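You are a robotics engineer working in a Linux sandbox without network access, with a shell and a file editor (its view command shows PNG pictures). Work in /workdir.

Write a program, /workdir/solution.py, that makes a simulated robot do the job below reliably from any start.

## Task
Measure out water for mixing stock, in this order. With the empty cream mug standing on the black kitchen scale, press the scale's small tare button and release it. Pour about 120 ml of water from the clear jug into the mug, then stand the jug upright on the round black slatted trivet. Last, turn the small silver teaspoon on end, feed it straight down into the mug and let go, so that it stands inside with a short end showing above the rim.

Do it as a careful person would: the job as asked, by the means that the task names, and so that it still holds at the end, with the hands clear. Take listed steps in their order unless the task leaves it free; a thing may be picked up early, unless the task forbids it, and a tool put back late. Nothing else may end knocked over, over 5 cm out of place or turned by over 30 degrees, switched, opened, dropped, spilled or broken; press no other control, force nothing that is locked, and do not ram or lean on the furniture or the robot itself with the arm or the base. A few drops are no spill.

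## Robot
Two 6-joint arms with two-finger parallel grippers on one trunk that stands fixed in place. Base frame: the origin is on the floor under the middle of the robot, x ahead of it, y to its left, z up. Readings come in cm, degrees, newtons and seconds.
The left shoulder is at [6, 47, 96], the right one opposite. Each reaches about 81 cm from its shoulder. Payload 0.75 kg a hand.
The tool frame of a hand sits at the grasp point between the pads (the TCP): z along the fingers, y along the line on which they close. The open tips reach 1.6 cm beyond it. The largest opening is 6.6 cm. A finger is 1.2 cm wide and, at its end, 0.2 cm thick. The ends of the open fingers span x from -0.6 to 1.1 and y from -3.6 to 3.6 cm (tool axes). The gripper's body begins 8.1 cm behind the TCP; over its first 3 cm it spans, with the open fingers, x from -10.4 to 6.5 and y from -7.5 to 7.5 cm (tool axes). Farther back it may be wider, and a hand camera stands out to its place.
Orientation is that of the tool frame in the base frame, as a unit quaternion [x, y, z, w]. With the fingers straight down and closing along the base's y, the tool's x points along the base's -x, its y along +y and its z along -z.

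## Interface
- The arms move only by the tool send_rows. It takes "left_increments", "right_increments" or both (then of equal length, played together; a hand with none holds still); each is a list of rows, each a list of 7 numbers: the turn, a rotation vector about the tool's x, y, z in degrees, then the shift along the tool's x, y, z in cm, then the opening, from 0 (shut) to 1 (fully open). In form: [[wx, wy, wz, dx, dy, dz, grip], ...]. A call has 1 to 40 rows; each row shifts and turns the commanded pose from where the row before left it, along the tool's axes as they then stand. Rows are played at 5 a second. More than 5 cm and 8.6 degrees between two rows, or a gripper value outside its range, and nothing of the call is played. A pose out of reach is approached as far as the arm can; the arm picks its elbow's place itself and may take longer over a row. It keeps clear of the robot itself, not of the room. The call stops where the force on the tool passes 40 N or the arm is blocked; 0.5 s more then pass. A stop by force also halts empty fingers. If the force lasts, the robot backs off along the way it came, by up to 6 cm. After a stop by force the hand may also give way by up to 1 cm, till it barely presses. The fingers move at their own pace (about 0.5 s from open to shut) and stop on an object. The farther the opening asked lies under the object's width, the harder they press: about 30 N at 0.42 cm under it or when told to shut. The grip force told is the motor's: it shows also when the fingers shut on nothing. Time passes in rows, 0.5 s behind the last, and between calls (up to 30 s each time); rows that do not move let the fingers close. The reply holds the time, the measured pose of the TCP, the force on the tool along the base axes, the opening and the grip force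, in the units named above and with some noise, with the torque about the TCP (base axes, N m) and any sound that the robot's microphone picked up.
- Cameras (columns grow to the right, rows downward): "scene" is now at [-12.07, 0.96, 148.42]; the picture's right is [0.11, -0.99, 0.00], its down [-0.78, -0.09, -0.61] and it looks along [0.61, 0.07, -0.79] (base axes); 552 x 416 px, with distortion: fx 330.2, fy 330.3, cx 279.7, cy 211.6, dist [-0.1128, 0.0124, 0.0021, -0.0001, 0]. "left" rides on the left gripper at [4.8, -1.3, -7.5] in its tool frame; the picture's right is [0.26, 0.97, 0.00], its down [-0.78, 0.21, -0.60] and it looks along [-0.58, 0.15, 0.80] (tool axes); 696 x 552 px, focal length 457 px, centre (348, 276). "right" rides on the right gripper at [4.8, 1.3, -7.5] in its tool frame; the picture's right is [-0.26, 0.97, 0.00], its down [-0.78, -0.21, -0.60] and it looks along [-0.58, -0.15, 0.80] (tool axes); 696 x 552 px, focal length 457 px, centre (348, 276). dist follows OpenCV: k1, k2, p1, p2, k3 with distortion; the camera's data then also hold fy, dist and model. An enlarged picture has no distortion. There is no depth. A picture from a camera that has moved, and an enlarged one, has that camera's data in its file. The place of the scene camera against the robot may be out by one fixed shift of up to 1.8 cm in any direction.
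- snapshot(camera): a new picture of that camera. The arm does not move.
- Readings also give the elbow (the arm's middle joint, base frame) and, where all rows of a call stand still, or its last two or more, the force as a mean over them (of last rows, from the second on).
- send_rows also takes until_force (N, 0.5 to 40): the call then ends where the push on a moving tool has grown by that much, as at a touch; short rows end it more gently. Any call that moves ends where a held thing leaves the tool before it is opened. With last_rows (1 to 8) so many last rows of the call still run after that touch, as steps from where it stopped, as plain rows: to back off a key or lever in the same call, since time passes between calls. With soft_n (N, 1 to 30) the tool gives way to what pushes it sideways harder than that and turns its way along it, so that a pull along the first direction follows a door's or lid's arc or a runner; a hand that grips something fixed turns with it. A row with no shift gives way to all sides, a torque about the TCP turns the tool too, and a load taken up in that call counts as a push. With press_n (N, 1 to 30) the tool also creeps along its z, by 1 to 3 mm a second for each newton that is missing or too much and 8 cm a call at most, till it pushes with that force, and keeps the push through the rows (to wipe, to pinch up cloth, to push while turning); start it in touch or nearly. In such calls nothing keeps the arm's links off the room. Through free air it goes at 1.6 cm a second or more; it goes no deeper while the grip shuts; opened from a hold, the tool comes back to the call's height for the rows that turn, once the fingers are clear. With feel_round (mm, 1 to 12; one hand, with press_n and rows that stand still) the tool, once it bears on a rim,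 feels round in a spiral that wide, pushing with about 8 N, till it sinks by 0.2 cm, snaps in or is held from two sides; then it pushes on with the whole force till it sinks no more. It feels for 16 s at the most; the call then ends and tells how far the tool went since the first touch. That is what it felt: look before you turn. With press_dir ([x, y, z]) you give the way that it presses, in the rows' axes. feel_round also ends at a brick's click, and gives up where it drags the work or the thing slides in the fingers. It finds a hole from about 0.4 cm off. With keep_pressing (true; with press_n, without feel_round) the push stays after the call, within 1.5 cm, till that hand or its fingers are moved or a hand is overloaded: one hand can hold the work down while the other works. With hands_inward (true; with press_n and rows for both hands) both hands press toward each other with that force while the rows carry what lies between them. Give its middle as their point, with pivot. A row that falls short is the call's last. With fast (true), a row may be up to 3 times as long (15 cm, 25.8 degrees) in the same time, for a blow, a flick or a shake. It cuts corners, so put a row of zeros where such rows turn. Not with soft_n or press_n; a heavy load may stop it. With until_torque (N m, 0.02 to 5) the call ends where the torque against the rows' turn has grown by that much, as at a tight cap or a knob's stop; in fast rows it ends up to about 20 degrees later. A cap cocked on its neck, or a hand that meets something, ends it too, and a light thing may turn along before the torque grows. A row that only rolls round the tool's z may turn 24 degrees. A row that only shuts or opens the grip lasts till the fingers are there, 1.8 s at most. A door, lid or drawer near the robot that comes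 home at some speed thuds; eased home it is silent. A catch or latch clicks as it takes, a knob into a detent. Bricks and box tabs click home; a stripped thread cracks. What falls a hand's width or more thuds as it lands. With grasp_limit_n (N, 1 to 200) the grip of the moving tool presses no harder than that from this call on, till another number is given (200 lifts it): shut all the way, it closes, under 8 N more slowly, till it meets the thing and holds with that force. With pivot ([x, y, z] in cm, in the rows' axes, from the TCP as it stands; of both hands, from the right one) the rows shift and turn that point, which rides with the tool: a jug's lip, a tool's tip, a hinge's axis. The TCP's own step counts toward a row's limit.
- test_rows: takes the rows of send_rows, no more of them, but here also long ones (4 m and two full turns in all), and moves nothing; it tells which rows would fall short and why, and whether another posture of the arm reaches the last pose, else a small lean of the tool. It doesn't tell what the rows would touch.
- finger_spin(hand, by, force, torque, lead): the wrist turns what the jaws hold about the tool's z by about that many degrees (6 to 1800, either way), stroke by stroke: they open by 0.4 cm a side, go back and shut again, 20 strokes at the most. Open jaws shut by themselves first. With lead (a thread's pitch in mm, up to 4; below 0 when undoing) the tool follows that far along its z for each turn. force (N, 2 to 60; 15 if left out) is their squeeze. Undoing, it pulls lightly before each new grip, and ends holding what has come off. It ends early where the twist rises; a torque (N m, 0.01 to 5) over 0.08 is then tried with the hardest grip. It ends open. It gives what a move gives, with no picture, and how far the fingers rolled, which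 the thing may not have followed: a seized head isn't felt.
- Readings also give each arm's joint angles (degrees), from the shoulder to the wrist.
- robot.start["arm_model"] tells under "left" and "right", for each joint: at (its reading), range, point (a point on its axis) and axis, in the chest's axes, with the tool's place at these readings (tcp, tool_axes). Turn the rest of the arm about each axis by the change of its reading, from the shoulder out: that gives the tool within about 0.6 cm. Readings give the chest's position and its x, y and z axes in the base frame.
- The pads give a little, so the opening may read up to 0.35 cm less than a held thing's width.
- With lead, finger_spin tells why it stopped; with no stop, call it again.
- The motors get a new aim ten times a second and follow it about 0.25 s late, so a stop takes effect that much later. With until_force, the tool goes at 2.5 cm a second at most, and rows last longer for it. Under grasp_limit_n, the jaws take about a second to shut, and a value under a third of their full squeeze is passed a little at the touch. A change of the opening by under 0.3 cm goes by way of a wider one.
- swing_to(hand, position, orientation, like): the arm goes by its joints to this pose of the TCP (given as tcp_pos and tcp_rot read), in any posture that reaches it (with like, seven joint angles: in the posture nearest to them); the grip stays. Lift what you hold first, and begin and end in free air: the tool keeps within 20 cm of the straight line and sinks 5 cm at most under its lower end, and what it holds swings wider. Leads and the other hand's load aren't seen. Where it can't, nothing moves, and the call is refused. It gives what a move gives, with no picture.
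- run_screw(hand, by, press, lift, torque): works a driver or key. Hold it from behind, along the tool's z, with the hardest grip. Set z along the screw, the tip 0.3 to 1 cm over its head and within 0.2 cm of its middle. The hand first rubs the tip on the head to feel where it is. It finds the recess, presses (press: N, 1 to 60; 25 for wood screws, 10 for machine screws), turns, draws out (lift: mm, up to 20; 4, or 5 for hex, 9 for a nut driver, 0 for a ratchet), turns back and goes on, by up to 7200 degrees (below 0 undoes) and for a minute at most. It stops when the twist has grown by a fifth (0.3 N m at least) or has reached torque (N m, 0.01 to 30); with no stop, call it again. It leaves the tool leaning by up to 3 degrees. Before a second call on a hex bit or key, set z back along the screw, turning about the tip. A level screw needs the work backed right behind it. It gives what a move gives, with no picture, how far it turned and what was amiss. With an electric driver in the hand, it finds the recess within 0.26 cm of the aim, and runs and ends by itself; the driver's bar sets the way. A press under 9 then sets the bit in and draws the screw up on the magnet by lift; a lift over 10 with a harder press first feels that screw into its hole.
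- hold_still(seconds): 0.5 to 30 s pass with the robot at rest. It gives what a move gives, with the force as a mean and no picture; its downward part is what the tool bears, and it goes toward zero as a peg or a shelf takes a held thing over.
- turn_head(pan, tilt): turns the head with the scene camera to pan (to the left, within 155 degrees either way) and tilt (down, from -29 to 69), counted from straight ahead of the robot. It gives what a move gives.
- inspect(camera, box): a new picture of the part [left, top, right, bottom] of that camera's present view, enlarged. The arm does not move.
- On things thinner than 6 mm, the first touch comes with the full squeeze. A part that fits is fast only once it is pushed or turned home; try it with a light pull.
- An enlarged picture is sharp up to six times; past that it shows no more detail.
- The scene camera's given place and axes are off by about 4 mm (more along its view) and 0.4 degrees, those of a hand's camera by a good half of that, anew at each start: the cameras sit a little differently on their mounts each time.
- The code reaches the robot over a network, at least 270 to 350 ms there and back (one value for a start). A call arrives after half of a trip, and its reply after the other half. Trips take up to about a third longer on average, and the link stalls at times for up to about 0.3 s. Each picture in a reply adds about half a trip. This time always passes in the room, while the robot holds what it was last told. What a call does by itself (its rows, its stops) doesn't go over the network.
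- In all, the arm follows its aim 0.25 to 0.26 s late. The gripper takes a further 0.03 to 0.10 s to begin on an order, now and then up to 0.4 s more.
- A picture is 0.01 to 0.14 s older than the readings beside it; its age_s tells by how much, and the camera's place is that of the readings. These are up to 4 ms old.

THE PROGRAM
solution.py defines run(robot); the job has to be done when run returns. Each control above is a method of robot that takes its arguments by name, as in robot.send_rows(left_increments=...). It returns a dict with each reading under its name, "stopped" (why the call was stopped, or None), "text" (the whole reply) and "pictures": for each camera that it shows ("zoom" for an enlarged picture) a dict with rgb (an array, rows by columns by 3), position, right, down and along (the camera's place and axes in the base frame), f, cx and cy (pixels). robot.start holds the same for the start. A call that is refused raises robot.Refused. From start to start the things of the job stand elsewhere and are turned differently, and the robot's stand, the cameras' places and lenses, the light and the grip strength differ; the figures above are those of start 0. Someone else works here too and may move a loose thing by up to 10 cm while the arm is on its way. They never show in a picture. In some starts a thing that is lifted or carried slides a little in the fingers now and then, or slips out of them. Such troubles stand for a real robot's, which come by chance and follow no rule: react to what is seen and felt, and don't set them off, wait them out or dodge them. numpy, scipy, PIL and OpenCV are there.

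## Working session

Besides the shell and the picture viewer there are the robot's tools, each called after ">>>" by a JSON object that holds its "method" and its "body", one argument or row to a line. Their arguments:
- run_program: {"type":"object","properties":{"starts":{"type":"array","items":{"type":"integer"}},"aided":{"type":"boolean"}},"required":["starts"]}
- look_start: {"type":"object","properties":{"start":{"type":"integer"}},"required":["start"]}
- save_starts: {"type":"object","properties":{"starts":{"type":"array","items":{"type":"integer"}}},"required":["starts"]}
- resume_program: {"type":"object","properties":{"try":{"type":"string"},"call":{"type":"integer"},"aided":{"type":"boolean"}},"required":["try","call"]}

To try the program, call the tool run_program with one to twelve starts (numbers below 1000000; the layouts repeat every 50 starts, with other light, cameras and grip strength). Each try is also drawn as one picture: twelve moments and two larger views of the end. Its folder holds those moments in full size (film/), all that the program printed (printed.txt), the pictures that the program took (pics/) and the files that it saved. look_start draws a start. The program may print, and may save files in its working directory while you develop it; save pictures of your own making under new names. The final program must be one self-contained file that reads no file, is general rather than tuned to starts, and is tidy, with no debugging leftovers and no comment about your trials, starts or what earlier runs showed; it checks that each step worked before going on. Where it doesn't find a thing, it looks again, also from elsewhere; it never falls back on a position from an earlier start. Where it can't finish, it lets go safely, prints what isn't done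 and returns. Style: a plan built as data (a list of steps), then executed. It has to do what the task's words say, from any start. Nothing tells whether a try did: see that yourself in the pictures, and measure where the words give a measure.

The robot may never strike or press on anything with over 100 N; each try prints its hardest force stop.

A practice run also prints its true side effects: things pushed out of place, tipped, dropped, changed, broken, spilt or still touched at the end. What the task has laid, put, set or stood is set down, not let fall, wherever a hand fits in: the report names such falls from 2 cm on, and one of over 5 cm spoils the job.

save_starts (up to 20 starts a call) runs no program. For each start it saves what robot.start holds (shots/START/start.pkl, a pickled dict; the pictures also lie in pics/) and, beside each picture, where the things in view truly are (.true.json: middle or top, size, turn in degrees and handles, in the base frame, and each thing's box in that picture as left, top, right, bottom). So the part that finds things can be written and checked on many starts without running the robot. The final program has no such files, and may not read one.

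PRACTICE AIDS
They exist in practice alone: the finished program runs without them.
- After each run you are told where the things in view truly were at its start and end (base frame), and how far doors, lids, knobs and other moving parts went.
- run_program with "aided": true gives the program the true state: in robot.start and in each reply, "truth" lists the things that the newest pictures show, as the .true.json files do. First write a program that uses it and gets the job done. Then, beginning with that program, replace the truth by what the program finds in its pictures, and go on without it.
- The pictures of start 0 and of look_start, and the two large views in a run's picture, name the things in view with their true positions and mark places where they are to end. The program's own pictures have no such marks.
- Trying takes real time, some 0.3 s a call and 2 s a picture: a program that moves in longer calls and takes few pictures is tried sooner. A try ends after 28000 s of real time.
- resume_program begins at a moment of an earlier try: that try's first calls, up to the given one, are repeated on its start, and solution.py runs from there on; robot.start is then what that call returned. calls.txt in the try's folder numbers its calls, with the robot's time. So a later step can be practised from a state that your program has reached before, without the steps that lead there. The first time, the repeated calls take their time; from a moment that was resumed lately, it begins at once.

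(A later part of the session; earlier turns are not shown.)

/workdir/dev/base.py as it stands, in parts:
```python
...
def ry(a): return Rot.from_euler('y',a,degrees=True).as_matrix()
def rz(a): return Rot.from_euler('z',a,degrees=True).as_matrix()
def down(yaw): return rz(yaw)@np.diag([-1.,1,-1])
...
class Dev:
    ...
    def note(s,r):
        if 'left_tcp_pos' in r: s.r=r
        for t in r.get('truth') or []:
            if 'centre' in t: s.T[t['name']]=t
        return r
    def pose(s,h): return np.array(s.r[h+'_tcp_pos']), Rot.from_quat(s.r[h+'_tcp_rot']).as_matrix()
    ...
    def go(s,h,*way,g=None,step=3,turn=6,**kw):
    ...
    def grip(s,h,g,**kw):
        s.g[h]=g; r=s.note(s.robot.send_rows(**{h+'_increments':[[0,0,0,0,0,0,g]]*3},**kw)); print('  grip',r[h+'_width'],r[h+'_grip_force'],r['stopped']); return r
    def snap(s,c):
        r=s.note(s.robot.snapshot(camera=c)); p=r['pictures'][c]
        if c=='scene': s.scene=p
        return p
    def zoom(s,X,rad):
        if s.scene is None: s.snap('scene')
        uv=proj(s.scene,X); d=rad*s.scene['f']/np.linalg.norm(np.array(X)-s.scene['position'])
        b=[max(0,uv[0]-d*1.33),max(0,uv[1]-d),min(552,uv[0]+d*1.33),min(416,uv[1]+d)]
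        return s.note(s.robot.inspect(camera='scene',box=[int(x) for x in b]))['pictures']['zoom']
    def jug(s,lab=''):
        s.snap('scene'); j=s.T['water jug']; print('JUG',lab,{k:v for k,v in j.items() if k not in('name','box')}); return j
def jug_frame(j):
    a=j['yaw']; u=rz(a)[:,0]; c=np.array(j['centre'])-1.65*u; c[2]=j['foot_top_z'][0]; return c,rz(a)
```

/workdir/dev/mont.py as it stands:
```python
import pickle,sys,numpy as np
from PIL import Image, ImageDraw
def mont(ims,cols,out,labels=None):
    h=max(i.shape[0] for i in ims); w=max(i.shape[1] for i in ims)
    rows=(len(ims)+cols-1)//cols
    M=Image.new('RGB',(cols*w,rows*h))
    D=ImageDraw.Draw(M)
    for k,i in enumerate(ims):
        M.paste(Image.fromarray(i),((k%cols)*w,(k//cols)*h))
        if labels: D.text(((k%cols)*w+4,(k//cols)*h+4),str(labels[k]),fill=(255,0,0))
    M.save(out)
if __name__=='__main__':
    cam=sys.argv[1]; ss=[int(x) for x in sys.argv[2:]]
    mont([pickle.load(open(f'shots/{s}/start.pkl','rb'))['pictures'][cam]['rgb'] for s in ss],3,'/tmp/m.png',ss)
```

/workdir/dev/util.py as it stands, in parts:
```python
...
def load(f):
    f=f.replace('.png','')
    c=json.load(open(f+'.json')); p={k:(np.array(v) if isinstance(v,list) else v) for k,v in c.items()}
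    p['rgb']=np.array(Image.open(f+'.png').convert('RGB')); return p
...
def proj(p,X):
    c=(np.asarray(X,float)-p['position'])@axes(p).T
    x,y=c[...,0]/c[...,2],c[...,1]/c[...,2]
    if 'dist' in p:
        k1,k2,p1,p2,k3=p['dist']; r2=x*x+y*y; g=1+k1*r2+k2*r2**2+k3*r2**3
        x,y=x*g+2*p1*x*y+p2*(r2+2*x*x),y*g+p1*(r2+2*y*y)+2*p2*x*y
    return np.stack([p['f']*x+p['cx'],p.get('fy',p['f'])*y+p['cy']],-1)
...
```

View /tmp/m.png

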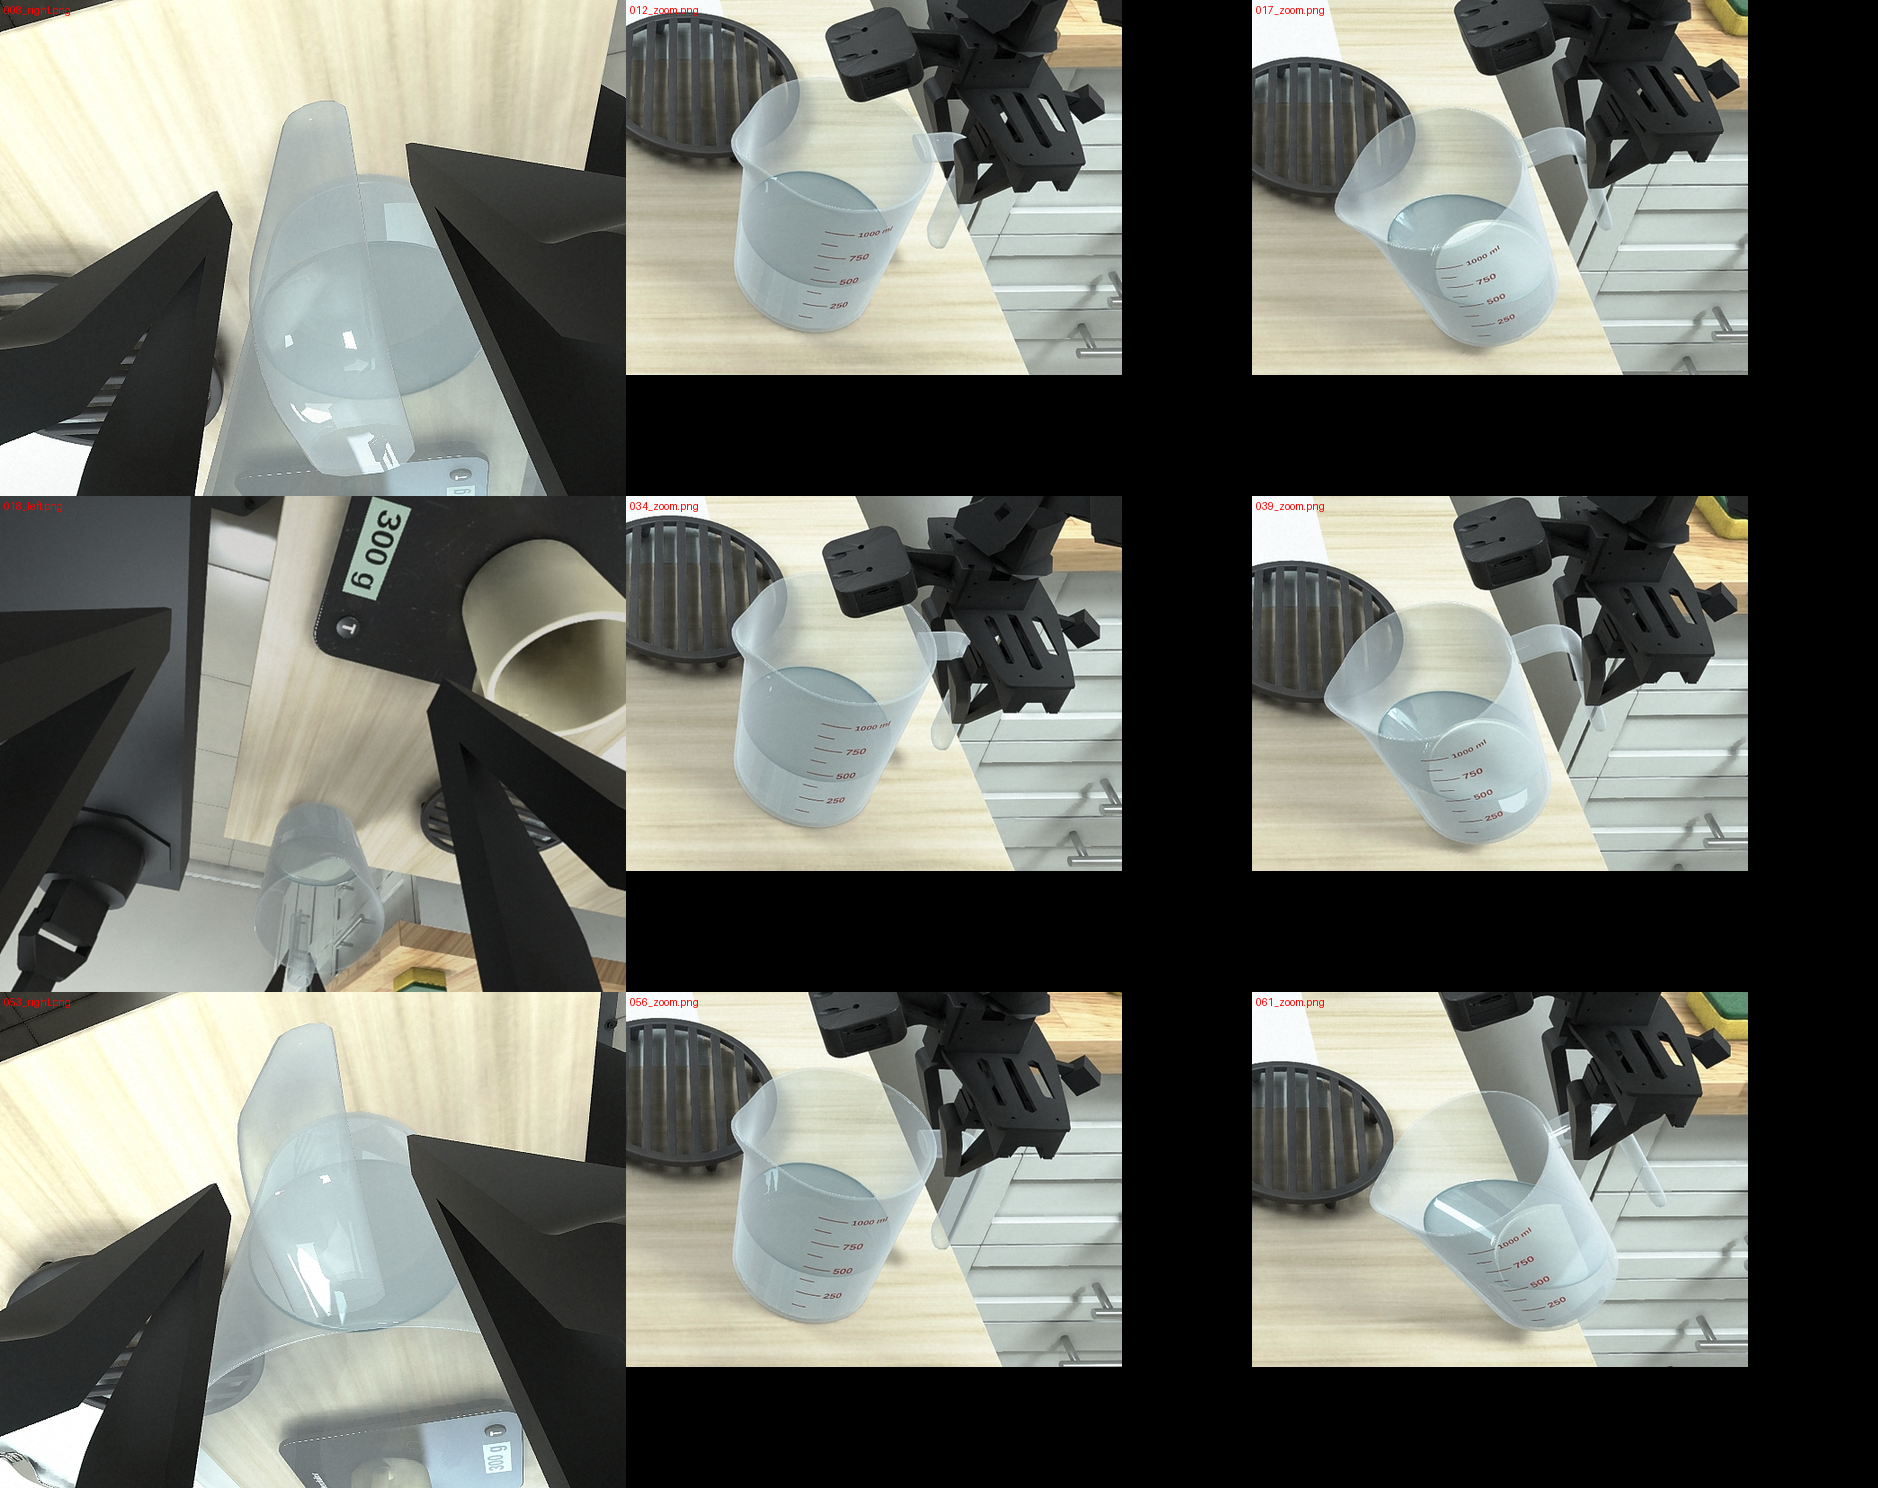

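```bash
cd /workdir; cat > dev/t2.py <<'E'
def run(robot):
    d=Dev(robot); H='right'
    d.go('left',([30,40,117],down(0)))
    d.note(robot.turn_head(pan=-15,tilt=40)); s=d.snap('scene')
    P=np.array([38,-10,118.]); v=P-s['position']; v/=np.linalg.norm(v)
    z=np.cross([0,0,1],v); z/=np.linalg.norm(z)
    for x in (v,np.cross(v,z),-v):
        R=np.array([x,np.cross(z,x),z]).T
        d.go(H,(P,R),g=0.5); d.go(H,(P,R)); d.snap('scene'); z_=d.zoom(P-3*z,7); d.zoom(P-10*z,16)
        p,R=d.pose(H); print('POSE',json.dumps([p.tolist(),R.tolist()]))
E
cat dev/base.py dev/t2.py > solution.py
```

```text
(no output)
```

>>> {"method": "run_program", "body": {
  "starts": [9],
  "aided": true
}}

```text
start 9: the program ran to its end; ended at 21 s after 18 calls; force stops 0; side effects: none; picture: runs/005_start9/film.png
truly, at the start (base frame, cm): kitchen scale tare button middle [30.4, 2.5, 86.9], slid to -0.0 (shut 0.0, open 0.2); water jug middle [35.1, -22.6, 92.2], turned -87.0 degrees; mug middle [40.8, 6.2, 91.5], turned -90.0 degrees; trivet middle [54.4, -15.7, 85.9], turned 173.0 degrees; teaspoon middle [29.5, 34.9, 85.7], turned 21.0 degrees; kitchen scale middle [39.0, 8.0, 85.9], turned -90.0 degrees
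truly, at the end (base frame, cm): kitchen scale tare button middle [30.4, 2.5, 86.9], slid to -0.0 (shut 0.0, open 0.2); water jug middle [35.1, -22.6, 92.2], turned -87.0 degrees; mug middle [40.8, 6.2, 91.5], turned -90.0 degrees; trivet middle [54.4, -15.7, 85.9], turned 173.0 degrees; teaspoon middle [29.5, 34.9, 85.7], turned 21.0 degrees; heat knob middle [53.0, 40.8, 88.2], turned to -0.0 degrees (shut 0.0, open -250.0); kitchen scale middle [39.0, 8.0, 85.9], turned -90.0 degrees; cooking pot middle [70.0, 40.0, 97.3], turned -105.0 degrees
truly, parts that move: kitchen scale tare button slides from 0 (shut) to 2 (open) mm: -0 at the start, -0 to -0 on the way, -0 at the end; heat knob turns from 0 (shut) to -250 (open) degrees: -0 at the start, -0 to -0 on the way, -0 at the end
  go left 2.5 [ 30.36  40.   116.73] err [ 0.36  0.   -0.27] [-0.11  0.92  0.  ] F [12.5, -4.3, 11.4] [0.12, 0.12, 0.08] w 6.6 0.0 q [15.7, -16.1, 0.0, 86.2, 0.4, 110.8, 15.8]
  go right 10.6 [ 37.61 -10.16 118.02] err [-0.39 -0.16  0.02] [-0.12  0.28 -0.4 ] F [-11.3, -6.1, -2.4] [-0.25, -0.03, -0.29] w 3.3 0.0 q [31.0, -3.0, 0.0, 108.9, 102.7, 51.7, -166.9]
  go right 11.6 [ 38.07 -10.07 118.06] err [ 0.07 -0.07  0.06] [ 0.24 -0.1   0.33] F [-11.9, -4.5, -3.2] [-0.1, 0.07, -0.45] w 3.3 0.0 q [30.5, -1.8, 0.0, 107.6, 102.6, 53.0, -167.1]
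POSE [[38.07, -10.07, 118.06], [[0.8297166078579867, -0.5392804298652719, 0.14403808041265784], [-0.11836301445923192, 0.0821964266598903, 0.9895625014381199], [-0.5454911066669734, -0.8381052233512644, 0.004368882988567913]]]
  go right 14.4 [ 38.09 -10.03 118.11] err [ 0.09 -0.03  0.11] [11.73 80.41  0.55] F [-10.1, -6.2, -3.6] [0.07, 0.08, -0.1] w 3.3 0.1 q [30.4, -1.7, 0.0, 107.3, 102.1, 53.2, -175.3]
  go right 15.4 [ 38.1  -10.   118.26] err [0.1  0.   0.26] [11.19 79.46  0.34] F [-12.5, -5.7, -3.7] [0.14, 0.07, -0.02] w 3.3 0.1 q [30.4, -1.7, 0.0, 106.7, 101.1, 53.2, -175.3]
POSE [[38.1, -10.0, 118.26], [[0.9089150409477993, -0.39384146701507916, 0.13697571754975738], [-0.12838883946040788, 0.04820961590233758, 0.9905514316967893], [-0.39672377574437134, -0.9179132485120584, -0.006746403869499595]]]
  go right 18.1 [ 38.22 -10.04 118.4 ] err [ 0.22 -0.04  0.4 ] [ 24.08 167.81  -0.98] F [-11.3, -6.4, -4.0] [-0.11, -0.02, -0.24] w 3.3 0.0 q [30.2, -1.6, 0.0, 106.1, 100.2, 53.2, -175.1]
  go right 19.2 [ 38.21  -9.99 118.51] err [0.21 0.01 0.51] [ 23.52 166.86  -1.48] F [-10.5, -6.1, -4.1] [0.17, 0.08, 0.18] w 3.3 0.0 q [30.2, -1.6, 0.0, 105.6, 99.3, 53.2, -175.2]
POSE [[38.21, -9.99, 118.51], [[0.9204320295270829, -0.368188806980292, 0.13130834487984627], [-0.12918098734182282, 0.030538777289258634, 0.991150672496906], [-0.3689405799448567, -0.9292493666912592, -0.019454124854293986]]]
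```

```bash
cd /workdir; cat > dev/kin.py <<'E'
SH={'left':np.array([6.,47,96]),'right':np.array([6.,-47,96])}
LO=np.array([-175,-104,2,-175,-105,-175.]); HI=np.array([175,70,178,175,126,175.])
UP=30.59; FORE=30.; HAND=20.; OFF=11.25
def wrap(a): return (a+180)%360-180
def ik(h,p,R,near=None):
    w=p-HAND*R[:,2]-SH[h]; d=np.linalg.norm(w)
    if d>UP+FORE-0.05: return []
    q1=np.degrees(np.arctan2(w[1],w[0])); el=np.degrees(np.arctan2(np.hypot(w[0],w[1]),w[2]))
    a=np.degrees(np.arccos(np.clip((UP**2+d*d-FORE**2)/(2*UP*d),-1,1))); b=np.degrees(np.arccos(np.clip((FORE**2+d*d-UP**2)/(2*FORE*d),-1,1)))
    q2=el-a-OFF; fa=el+b; M=(rz(q1)@ry(fa)).T@R
    q6=np.degrees(np.arccos(np.clip(M[2,2],-1,1))); q5=np.degrees(np.arctan2(M[1,2],M[0,2])); q7=np.degrees(np.arctan2(M[2,1],-M[2,0]))
    m=np.array([1,1,1,1,1,1.]) if h=='right' else np.array([-1,1,1,-1,1,-1.])
    out=[m*np.array([q1,q2,fa-q2,q5,q6,q7]),m*np.array([q1,q2,fa-q2,wrap(q5+180),-q6,wrap(q7+180)])]
    if near is not None:
        out=[near+wrap(q-near) for q in out]; out.sort(key=lambda q:np.abs(q-near).sum())
    return out
def margin(q): return np.minimum(q-LO,HI-q).min()
E
python3 - <<'E'
exec(open('dev/base.py').read()); exec(open('dev/kin.py').read())
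print(ik('right',np.array([38.07, -10.07, 118.06]), np.array([[0.8297166078579867, -0.5392804298652719, 0.14403808041265784], [-0.11836301445923192, 0.0821964266598903, 0.9895625014381199], [-0.5454911066669734, -0.8381052233512644, 0.004368882988567913]])))
print(ik('left',np.array([27,12,108.]),down(-90)@ry(-10)))
E
sed -i 's/for x in (v,np.cross(v,z),-v):/for x in (-v,-np.cross(v,z),v):/' dev/t2.py; cat dev/base.py dev/t2.py > solution.py
```

```text
[array([  30.42,   -1.86,  107.73,  102.66,   53.12, -167.14]), array([ 30.42,  -1.86, 107.73, -77.34, -53.12,  12.86])]
[array([ 56.33,   3.83,  82.04,   5.54,  85.8 , -33.67]), array([  56.33,    3.83,   82.04, -174.46,  -85.8 ,  146.33])]
```

>>> {"method": "run_program", "body": {
  "starts": [9],
  "aided": true
}}

```text
start 9: the program ran to its end; ended at 25 s after 18 calls; force stops 0; side effects: none; picture: runs/006_start9/film.png
truly, at the start (base frame, cm): kitchen scale tare button middle [30.4, 2.5, 86.9], slid to -0.0 (shut 0.0, open 0.2); water jug middle [35.1, -22.6, 92.2], turned -87.0 degrees; mug middle [40.8, 6.2, 91.5], turned -90.0 degrees; trivet middle [54.4, -15.7, 85.9], turned 173.0 degrees; teaspoon middle [29.5, 34.9, 85.7], turned 21.0 degrees; kitchen scale middle [39.0, 8.0, 85.9], turned -90.0 degrees
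truly, at the end (base frame, cm): kitchen scale tare button middle [30.4, 2.5, 86.9], slid to -0.0 (shut 0.0, open 0.2); water jug middle [35.1, -22.6, 92.2], turned -87.0 degrees; mug middle [40.8, 6.2, 91.5], turned -90.0 degrees; trivet middle [54.4, -15.7, 85.9], turned 173.0 degrees; teaspoon middle [29.5, 34.9, 85.7], turned 21.0 degrees; heat knob middle [53.0, 40.8, 88.2], turned to -0.0 degrees (shut 0.0, open -250.0); kitchen scale middle [39.0, 8.0, 85.9], turned -90.0 degrees; cooking pot middle [70.0, 40.0, 97.3], turned -105.0 degrees
truly, parts that move: kitchen scale tare button slides from 0 (shut) to 2 (open) mm: -0 at the start, -0 to -0 on the way, -0 at the end; heat knob turns from 0 (shut) to -250 (open) degrees: -0 at the start, -0 to -0 on the way, -0 at the end
  go left 2.5 [ 30.36  40.   116.73] err [ 0.36  0.   -0.27] [-0.11  0.92  0.  ] F [12.5, -4.3, 11.4] [0.12, 0.12, 0.08] w 6.6 0.0 q [15.7, -16.1, 0.0, 86.2, 0.4, 110.8, 15.8]
  go right 8.7 [ 37.69 -10.14 118.57] err [-0.31 -0.14  0.57] [ 0.1  -0.45  0.54] F [1.7, 1.0, 5.0] [-0.04, -0.08, 0.21] w 3.3 0.0 q [30.6, -2.6, 0.0, 107.6, 101.9, 53.0, 13.7]
  go right 9.8 [ 38.06 -10.16 118.14] err [ 0.06 -0.16  0.14] [ 0.43 -0.2  -0.15] F [-1.5, -1.5, 2.9] [0.16, 0.01, 0.22] w 3.3 0.0 q [30.6, -2.2, 0.0, 108.2, 103.4, 52.6, 12.2]
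POSE [[38.06, -10.16, 118.14], [[-0.8295622533261585, 0.5372343724057363, 0.15233416216410844], [0.12352845863480968, -0.08948971896435481, 0.9882976829412223], [0.5445798268057075, 0.8386720570672993, 0.007873558964674947]]]
  go right 15.2 [ 38.06  -9.97 117.66] err [ 0.06  0.03 -0.34] [-0.02  0.65 -0.29] F [-4.4, -5.2, 0.3] [0.25, 0.07, 0.34] w 3.3 0.0 q [30.9, -1.9, 0.0, 108.3, 103.1, 52.0, -77.1]
  go right 16.2 [ 37.95  -9.95 117.63] err [-0.05  0.05 -0.37] [-0.2  0.3 -0. ] F [-11.0, -4.8, -3.2] [-0.12, 0.06, -0.44] w 3.3 0.0 q [30.9, -1.9, 0.0, 108.3, 102.8, 52.3, -77.3]
POSE [[37.95, -9.95, 117.63], [[-0.5447607052140142, -0.8251112096749164, 0.14975735615830776], [0.07886350370298434, 0.1273832611292276, 0.9887133318448641], [-0.8348750336657692, 0.5504225617222457, -0.004322234225647259]]]
  go right 21.8 [ 38.02  -9.93 117.91] err [ 0.02  0.07 -0.09] [-0.36  0.43  0.19] F [-9.7, -4.0, -3.0] [0.06, 0.11, -0.18] w 3.3 0.1 q [30.7, -1.8, 0.0, 107.5, 101.8, 52.4, -166.0]
  go right 22.8 [ 38.12  -9.92 118.13] err [0.12 0.08 0.13] [ 0.   -0.66 -0.04] F [4.3, 1.6, 3.8] [-0.04, -0.08, 0.32] w 3.3 0.1 q [30.7, -1.8, 0.0, 107.5, 102.6, 52.3, -167.6]
POSE [[38.12, -9.92, 118.13], [[0.8341286094101271, -0.530660271078154, 0.15042984964024814], [-0.12596772497634212, 0.08224573279725189, 0.9886191236775301], [-0.5369931053820078, -0.8435848007971121, 0.0017574516450445943]]]
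```

```bash
cd /workdir; python3 - <<'E'
import sys,glob; sys.path.insert(0,'dev')
from util import *
from mont import mont
zs=sorted(glob.glob('runs/006_start9/pics/*zoom.png'))
poses=[json.loads(l[5:]) for l in open('runs/006_start9/printed.txt') if l.startswith('POSE')]
ims=[]
for k,f in enumerate(zs):
    p=load(f); P,R=map(np.array,poses[k//2]); im=p['rgb']; im=(255*(im/255.)**0.6).astype(np.uint8)
    ax=1 if k//2!=1 else 0
    st=1 if k%2==0 else 5
    for a in range(-10,11,st):
        for z in range(-25,3,1):
            if z%st: continue
            uv=proj(p,P+a*R[:,ax]+z*R[:,2]); cv2.circle(im,(int(uv[0]),int(uv[1])),2 if a==0 or z==0 else 1,(255,0,0),-1)
    ims.append(im)
mont([ims[i] for i in (0,2,4,1,3,5)],3,'/tmp/m.png')
E
```

```text
(no output)
```

View /tmp/m.png

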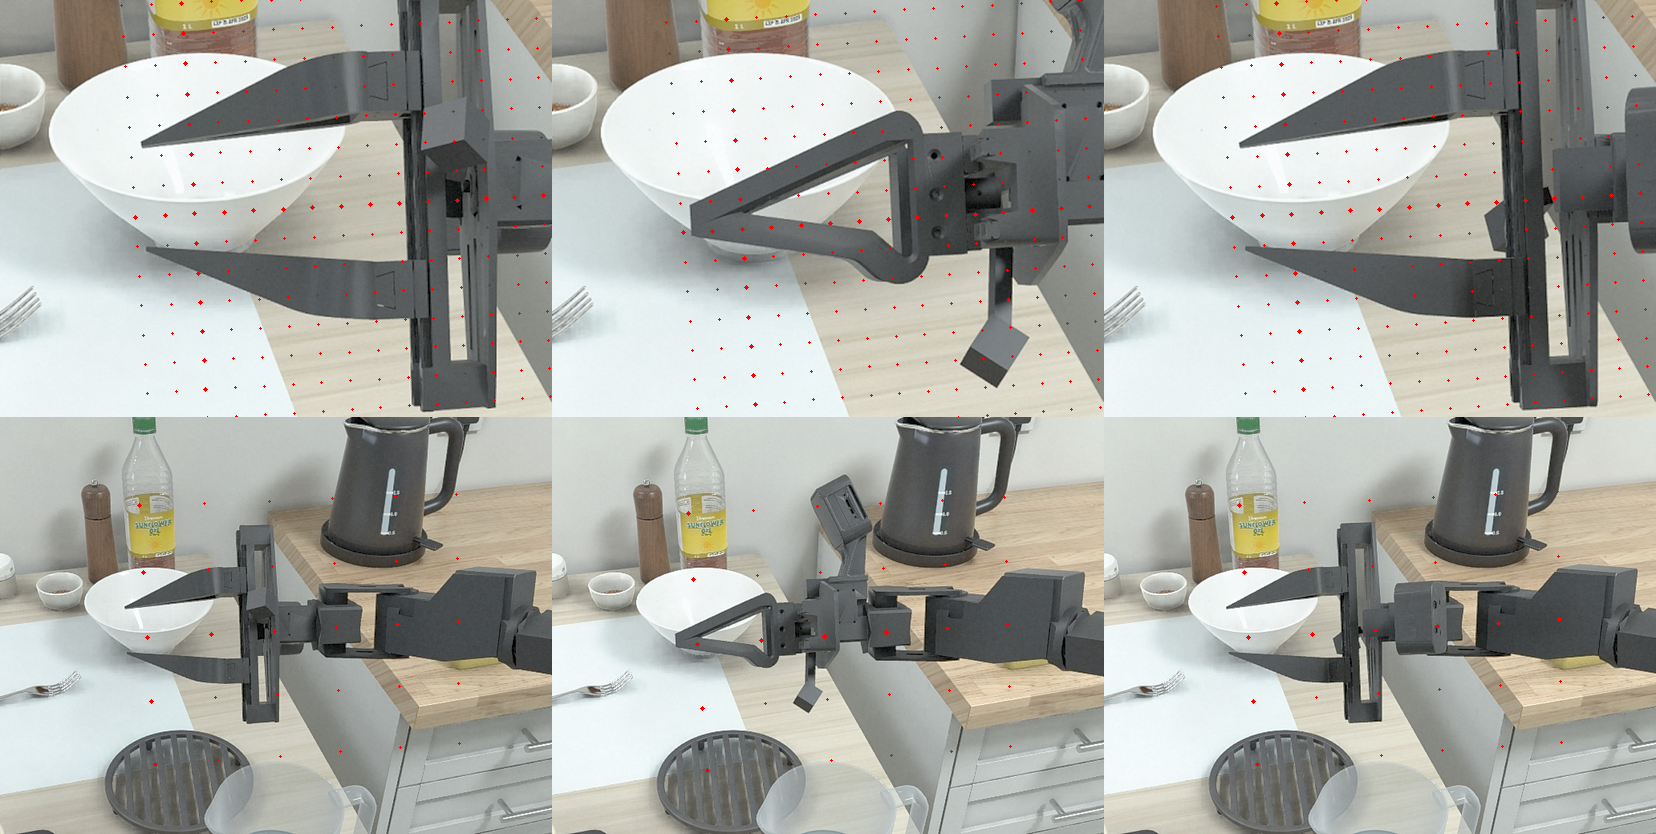

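```bash
cd /workdir; cat > /tmp/k.py <<'E'
exec(open('dev/base.py').read()); exec(open('dev/kin.py').read())
# jug frame: x toward handle, z up. approach along +y of jug frame
def grasp(phi,up):
    z=np.array([0,np.cos(np.radians(phi)),-np.sin(np.radians(phi))]); x=np.array([0,-z[2],z[1]])*up
    return np.array([9.6,0,9])+2*z, np.array([x,np.cross(z,x),z]).T
LIP=np.array([-7.15,0,14.5])
for up in (-1,1):
  for phi in (15,35):
    g,G=grasp(phi,up); print('up',up,'phi',phi)
    def show(n,c,J):
        print('   ',n,[np.round(q).astype(int).tolist() for q in ik('right',c+J@g,J@G)])
    for yaw in (-120,-90,-60,-30): show(f'pick{yaw}',np.array([35,-20,85]),rz(yaw))
    for yaw in (-90,-60):
        for t in (0,45,70):
            J=rz(yaw)@ry(-t); show(f'pour{yaw} {t}',np.array([41,7,99+(4 if t==0 else 0)])-J@LIP,J)
    for yaw in (-90,-60): show(f'triv{yaw}',np.array([62,-10,87]),rz(yaw))
E
python3 /tmp/k.py
```

```text
up -1 phi 15
    pick-120 [[72, 13, 134, -72, 84, 148], [72, 13, 134, 108, -84, -32]]
    pick-90 [[56, 3, 151, -115, 62, 156], [56, 3, 151, 65, -62, -24]]
    pick-60 [[28, 4, 150, 178, 49, -179], [28, 4, 150, -2, -49, 1]]
    pick-30 [[14, 14, 133, 121, 54, -151], [14, 14, 133, -59, -54, 29]]
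    pour-90 0 [[65, 24, 104, -94, 61, 126], [65, 24, 104, 86, -61, -54]]
    pour-90 45 [[67, 23, 89, -84, 75, 64], [67, 23, 89, 96, -75, -116]]
    pour-90 70 [[70, 32, 66, -86, 83, 26], [70, 32, 66, 94, -83, -154]]
    pour-60 0 [[47, 25, 103, -141, 28, 149], [47, 25, 103, 39, -28, -31]]
    pour-60 45 [[53, 20, 94, -106, 34, 70], [53, 20, 94, 74, -34, -110]]
    pour-60 70 [[60, 22, 82, -97, 44, 34], [60, 22, 82, 83, -44, -146]]
    triv-90 [[35, 35, 88, -111, 37, 126], [35, 35, 88, 69, -37, -54]]
    triv-60 [[24, 40, 80, 156, 15, -159], [24, 40, 80, -24, -15, 21]]
up -1 phi 35
    pick-120 [[66, 3, 133, -60, 70, 132], [66, 3, 133, 120, -70, -48]]
    pick-90 [[51, -7, 145, -90, 39, 125], [51, -7, 145, 90, -39, -55]]
    pick-60 [[28, -5, 142, 173, 12, -175], [28, -5, 142, -7, -12, 5]]
    pick-30 [[17, 7, 126, 90, 34, -118], [17, 7, 126, -90, -34, 62]]
    pour-90 0 [[61, 20, 98, -66, 52, 101], [61, 20, 98, 114, -52, -79]]
    pour-90 45 [[66, 30, 69, -66, 89, 48], [66, 30, 69, 114, -89, -132]]
    pour-90 70 [[69, 52, 26, -81, 104, 6], [69, 52, 26, 99, -104, -174]]
    pour-60 0 [[46, 24, 93, -54, 17, 63], [46, 24, 93, 126, -17, -117]]
    pour-60 45 [[56, 25, 77, -69, 51, 36], [56, 25, 77, 111, -51, -144]]
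    pour-60 70 [[63, 32, 61, -79, 67, 15], [63, 32, 61, 101, -67, -165]]
    triv-90 [[34, 34, 78, -59, 32, 75], [34, 34, 78, 121, -32, -105]]
    triv-60 [[24, 40, 67, 16, 19, -18], [24, 40, 67, -164, -19, 162]]
up 1 phi 15
    pick-120 [[72, 13, 134, -72, 84, -32], [72, 13, 134, 108, -84, 148]]
    pick-90 [[56, 3, 151, -115, 62, -24], [56, 3, 151, 65, -62, 156]]
    pick-60 [[28, 4, 150, 178, 49, 1], [28, 4, 150, -2, -49, -179]]
    pick-30 [[14, 14, 133, 121, 54, 29], [14, 14, 133, -59, -54, -151]]
    pour-90 0 [[65, 24, 104, -94, 61, -54], [65, 24, 104, 86, -61, 126]]
    pour-90 45 [[67, 23, 89, -84, 75, -116], [67, 23, 89, 96, -75, 64]]
    pour-90 70 [[70, 32, 66, -86, 83, -154], [70, 32, 66, 94, -83, 26]]
    pour-60 0 [[47, 25, 103, -141, 28, -31], [47, 25, 103, 39, -28, 149]]
    pour-60 45 [[53, 20, 94, -106, 34, -110], [53, 20, 94, 74, -34, 70]]
    pour-60 70 [[60, 22, 82, -97, 44, -146], [60, 22, 82, 83, -44, 34]]
    triv-90 [[35, 35, 88, -111, 37, -54], [35, 35, 88, 69, -37, 126]]
    triv-60 [[24, 40, 80, 156, 15, 21], [24, 40, 80, -24, -15, -159]]
up 1 phi 35
    pick-120 [[66, 3, 133, -60, 70, -48], [66, 3, 133, 120, -70, 132]]
    pick-90 [[51, -7, 145, -90, 39, -55], [51, -7, 145, 90, -39, 125]]
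    pick-60 [[28, -5, 142, 173, 12, 5], [28, -5, 142, -7, -12, -175]]
    pick-30 [[17, 7, 126, 90, 34, 62], [17, 7, 126, -90, -34, -118]]
    pour-90 0 [[61, 20, 98, -66, 52, -79], [61, 20, 98, 114, -52, 101]]
    pour-90 45 [[66, 30, 69, -66, 89, -132], [66, 30, 69, 114, -89, 48]]
    pour-90 70 [[69, 52, 26, -81, 104, -174], [69, 52, 26, 99, -104, 6]]
    pour-60 0 [[46, 24, 93, -54, 17, -117], [46, 24, 93, 126, -17, 63]]
    pour-60 45 [[56, 25, 77, -69, 51, -144], [56, 25, 77, 111, -51, 36]]
    pour-60 70 [[63, 32, 61, -79, 67, -165], [63, 32, 61, 101, -67, 15]]
    triv-90 [[34, 34, 78, -59, 32, -105], [34, 34, 78, 121, -32, 75]]
    triv-60 [[24, 40, 67, 16, 19, 162], [24, 40, 67, -164, -19, -18]]
```

```bash
cd /workdir; cat > dev/t3.py <<'E'
def grasp(phi,deep=2,h=9):
    z=np.array([0,np.cos(np.radians(phi)),-np.sin(np.radians(phi))]); x=-np.array([0,-z[2],z[1]])
    return np.array([9.6,0,h])+deep*z, np.array([x,np.cross(z,x),z]).T
LIP=np.array([-7.15,0,14.5])
def jug_pose(j):
    c=np.array(j['centre']); hnd=np.array(j['handles'][0]); v=hnd-c
    J=rz(j['yaw'])@ry(-j['tilt']*np.sign(v[2]-0.8))
    return c-J@[1.65,0,7.25],J
def run(robot):
    d=Dev(robot); H='right'
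    c,J=jug_frame(d.T['water jug']); mug=np.array(d.T['mug']['centre'])+[0,1.8,4.8]
    disp=np.array(d.T['kitchen scale']['centre'])+[-8.6,0,1]
    d.go('left',([30,40,117],down(0)))
    g,G=grasp(20); R=J@G; p=c+J@g; pre=p-9*R[:,2]
    q=ik(H,pre+[0,0,10],R)[0]; print(q)
    r=d.note(robot.swing_to(hand=H,position=(pre+[0,0,10]).tolist(),orientation=Rot.from_matrix(R).as_quat().tolist(),like=np.insert(q,2,0).tolist())); print(r['text'])
    d.go(H,(pre,R),g=1); d.go(H,(pre,R)); d.snap(H); d.snap('scene'); d.zoom(c+J@[4,-3,9],13)
    d.go(H,(p-5*R[:,2],R),g=0.6); d.go(H,(p-5*R[:,2],R)); d.snap(H);d.zoom(c+J@[4,-3,9],13)
    d.go(H,(p,R),step=1); d.go(H,(p,R)); d.snap(H); d.jug('in'); d.zoom(c+J@[4,-3,9],13)
    d.grip(H,0); d.jug('gripped'); d.snap(H); d.zoom(c+J@[4,-3,9],13)
    d.go(H,(p+[0,0,3],R),step=0.5); d.jug('lift3')
    d.go(H,(p+[0,0,7],R),step=0.5); d.jug('lift7'); d.zoom(c+J@[4,-3,16],13)
    d.note(robot.hold_still(seconds=4)); j=d.jug('wait')
    if j['tilt']>15:
        d.go(H,(p,R),step=0.5); return
    def inhand():
        c,J=jug_pose(d.jug()); p,R=d.pose(H); g,G=J.T@(p-c),J.T@R; print('  inhand',g,np.degrees(Rot.from_matrix(G@grasp(20)[1].T).as_rotvec())); return g,G
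    g,G=inhand()
    def at(lip,t,yaw=-80):
        J=rz(yaw)@ry(-t); c=lip-J@LIP; return c+J@g,J@G
    u=rz(-80)[:,0]
    d.go(H,at(mug+3*u+[0,0,9],0),step=1.5); g,G=inhand()
    d.go(H,at(mug+2*u+[0,0,7],20),at(mug+1.5*u+[0,0,4],42),step=1,turn=2); g,G=inhand(); d.zoom(mug+6*u+[0,0,4],14)
    for t in np.arange(48,72,1.5):
        d.go(H,at(mug+1.3*u+[0,0,2.7],t),step=1,turn=1.5)
        d.zoom(disp,4); j=d.jug(str(t)); d.zoom(mug+6*u+[0,0,4],14); d.zoom(disp,4)
        if j['tilt']>=66: break
    d.go(H,at(mug+1.5*u+[0,0,4],42),at(mug+2*u+[0,0,7],20),at(mug+3*u+[0,0,9],0),step=1,turn=3); g,G=inhand(); d.zoom(disp,4)
    tr=np.array(d.T['trivet']['centre'])+[0,0,0.9]; J=rz(-80)
    d.go(H,(tr+[0,0,6]+J@g,J@G),step=1.5); g,G=inhand()
    d.go(H,(tr+[0,0,1]+J@g,J@G),step=1); g,G=inhand()
    d.go(H,(tr+[0,0,-0.5]+J@g,J@G),step=.5); d.jug()
    d.grip(H,0.6); d.jug(); p,R=d.pose(H); d.go(H,(p-9*R[:,2],R),step=1); d.jug()
E
cat dev/base.py dev/kin.py dev/t3.py > solution.py
```

```text
(no output)
```

>>> {"method": "run_program", "body": {
  "starts": [9],
  "aided": true
}}

```text
start 9: the program ran to its end; ended at 110 s after 116 calls; force stops 0; side effects: none; picture: runs/007_start9/film.png
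truly, at the start (base frame, cm): kitchen scale tare button middle [30.4, 2.5, 86.9], slid to -0.0 (shut 0.0, open 0.2); water jug middle [35.1, -22.6, 92.2], turned -87.0 degrees; mug middle [40.8, 6.2, 91.5], turned -90.0 degrees; trivet middle [54.4, -15.7, 85.9], turned 173.0 degrees; teaspoon middle [29.5, 34.9, 85.7], turned 21.0 degrees; kitchen scale middle [39.0, 8.0, 85.9], turned -90.0 degrees
truly, at the end (base frame, cm): kitchen scale tare button middle [30.4, 2.5, 86.9], slid to -0.0 (shut 0.0, open 0.2); water jug middle [55.4, -17.5, 94.0], turned -83.0 degrees; mug middle [40.5, 8.1, 91.5], turned -92.0 degrees; trivet middle [54.4, -15.7, 85.9], turned 173.0 degrees; teaspoon middle [29.5, 34.9, 85.7], turned 21.0 degrees; heat knob middle [53.0, 40.8, 88.2], turned to -0.0 degrees (shut 0.0, open -250.0); sponge middle [64.0, -60.0, 92.6]; kitchen scale middle [39.0, 8.0, 85.9], turned -90.0 degrees; serving bowl middle [86.0, -18.5, 89.2], turned -90.0 degrees; fork middle [77.5, 3.0, 86.1], turned -82.0 degrees; packet drawer middle [47.6, 9.5, 73.7], slid to 0.0 (shut 0.0, open 33.0)
truly, parts that move: kitchen scale tare button slides from 0 (shut) to 2 (open) mm: -0 at the start, -0 to -0 on the way, -0 at the end; heat knob turns from 0 (shut) to -250 (open) degrees: -0 at the start, -0 to -0 on the way, -0 at the end; packet drawer slides from 0 (shut) to 330 (open) mm: 0 at the start, 0 to 0 on the way, 0 at the end
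 72.4, 34.8]
JUG 66.0 {'centre': [42.9, -3.1, 104.2], 'size': [17.3, 12.0, 14.5], 'yaw': -81.0, 'tilt': 65, 'foot_top_z': [93.0, 115.5], 'handles': [[43.2, -5.8, 111.8]]}
  go right 86.8 [ 43.11  -5.38 112.47] err [-0.   -0.01  0.1 ] [-0.31 -0.06 -0.06] F [-6.3, -19.7, -6.7] [0.07, 0.01, 0.41] w 0.92 30.2 q [68.1, 24.0, 0.0, 75.0, -80.9, 73.3, 32.1]
JUG 67.5 {'centre': [42.8, -3.0, 104.5], 'size': [17.3, 12.0, 14.5], 'yaw': -81.0, 'tilt': 67, 'foot_top_z': [93.4, 115.6], 'handles': [[43.1, -5.5, 112.2]]}
  go right 94.6 [ 44.5  -11.54  99.28] err [0.26 0.21 0.2 ] [-0.88 -0.94  0.07] F [2.2, 3.9, 0.1] [-0.36, -0.16, -0.33] w 0.92 29.5 q [56.8, 13.7, 0.0, 113.5, -104.8, 41.5, 130.6]
JUG  {'centre': [43.2, -3.6, 98.1], 'size': [17.3, 12.0, 14.5], 'yaw': -81.0, 'tilt': 7, 'foot_top_z': [90.2, 106.1], 'handles': [[44.4, -11.5, 98.9]]}
  inhand [9.78 0.04 7.44] [ 1.5  11.84  3.5 ]
  go right 99.0 [ 55.75 -25.14  98.43] err [-0.39  0.18 -1.81] [-0.28  1.43  0.47] F [-6.2, -1.0, -8.5] [-0.2, -0.45, -0.19] w 0.92 30.0 q [26.7, 12.6, 0.0, 116.5, -156.9, 21.2, 173.7]
JUG  {'centre': [54.2, -17.2, 98.2], 'size': [17.3, 12.0, 14.5], 'yaw': -80.0, 'tilt': 8, 'foot_top_z': [89.6, 106.8], 'handles': [[55.6, -25.2, 98.0]]}
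  inhand [9.63 0.15 8.6 ] [-0.26  3.87  3.8 ]
  go right 100.9 [ 56.35 -25.4   97.59] err [ 0.13 -0.24  1.19] [ 0.99 -0.12  0.37] F [-12.2, -8.1, 0.5] [-0.43, 0.39, 0.2] w 0.92 29.8 q [27.0, 14.4, 0.0, 115.6, -151.7, 22.3, 162.4]
JUG  {'centre': [54.8, -17.6, 96.4], 'size': [17.3, 12.0, 14.5], 'yaw': -79.0, 'tilt': 5, 'foot_top_z': [88.5, 104.2], 'handles': [[56.2, -25.5, 97.1]]}
  inhand [9.47 0.03 9.13] [-0.05 -0.19  3.18]
  go right 103.3 [ 56.41 -25.08  96.13] err [ 0.33 -0.06  0.7 ] [ 1.12 -0.74 -0.95] F [-8.1, -6.4, 3.9] [-0.11, 0.44, 0.25] w 0.88 29.9 q [29.1, 17.0, 0.0, 115.5, -144.1, 27.3, 153.5]
JUG  {'centre': [55.0, -17.3, 94.6], 'size': [17.3, 12.0, 14.5], 'yaw': -80.0, 'tilt': 6, 'foot_top_z': [86.4, 102.7], 'handles': [[56.2, -25.2, 95.7]]}
  grip 4.01 0.1 None
JUG  {'centre': [55.4, -17.5, 94.0], 'size': [17.3, 12.0, 14.5], 'yaw': -83.0, 'tilt': 0, 'foot_top_z': [86.8, 101.3], 'handles': [[56.4, -25.4, 94.8]]}
  go right 109.2 [ 48.35 -26.54  97.92] err [ 0.23  0.37 -1.15] [-0.51  0.87  0.  ] F [12.5, 6.5, -4.9] [-0.02, 0.39, 0.3] w 4.01 0.0 q [34.3, 3.1, 0.0, 131.1, -136.3, 30.2, 148.4]
JUG  {'centre': [55.4, -17.5, 94.0], 'size': [17.3, 12.0, 14.5], 'yaw': -83.0, 'tilt': 0, 'foot_top_z': [86.8, 101.3], 'handles': [[56.4, -25.4, 94.8]]}
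```

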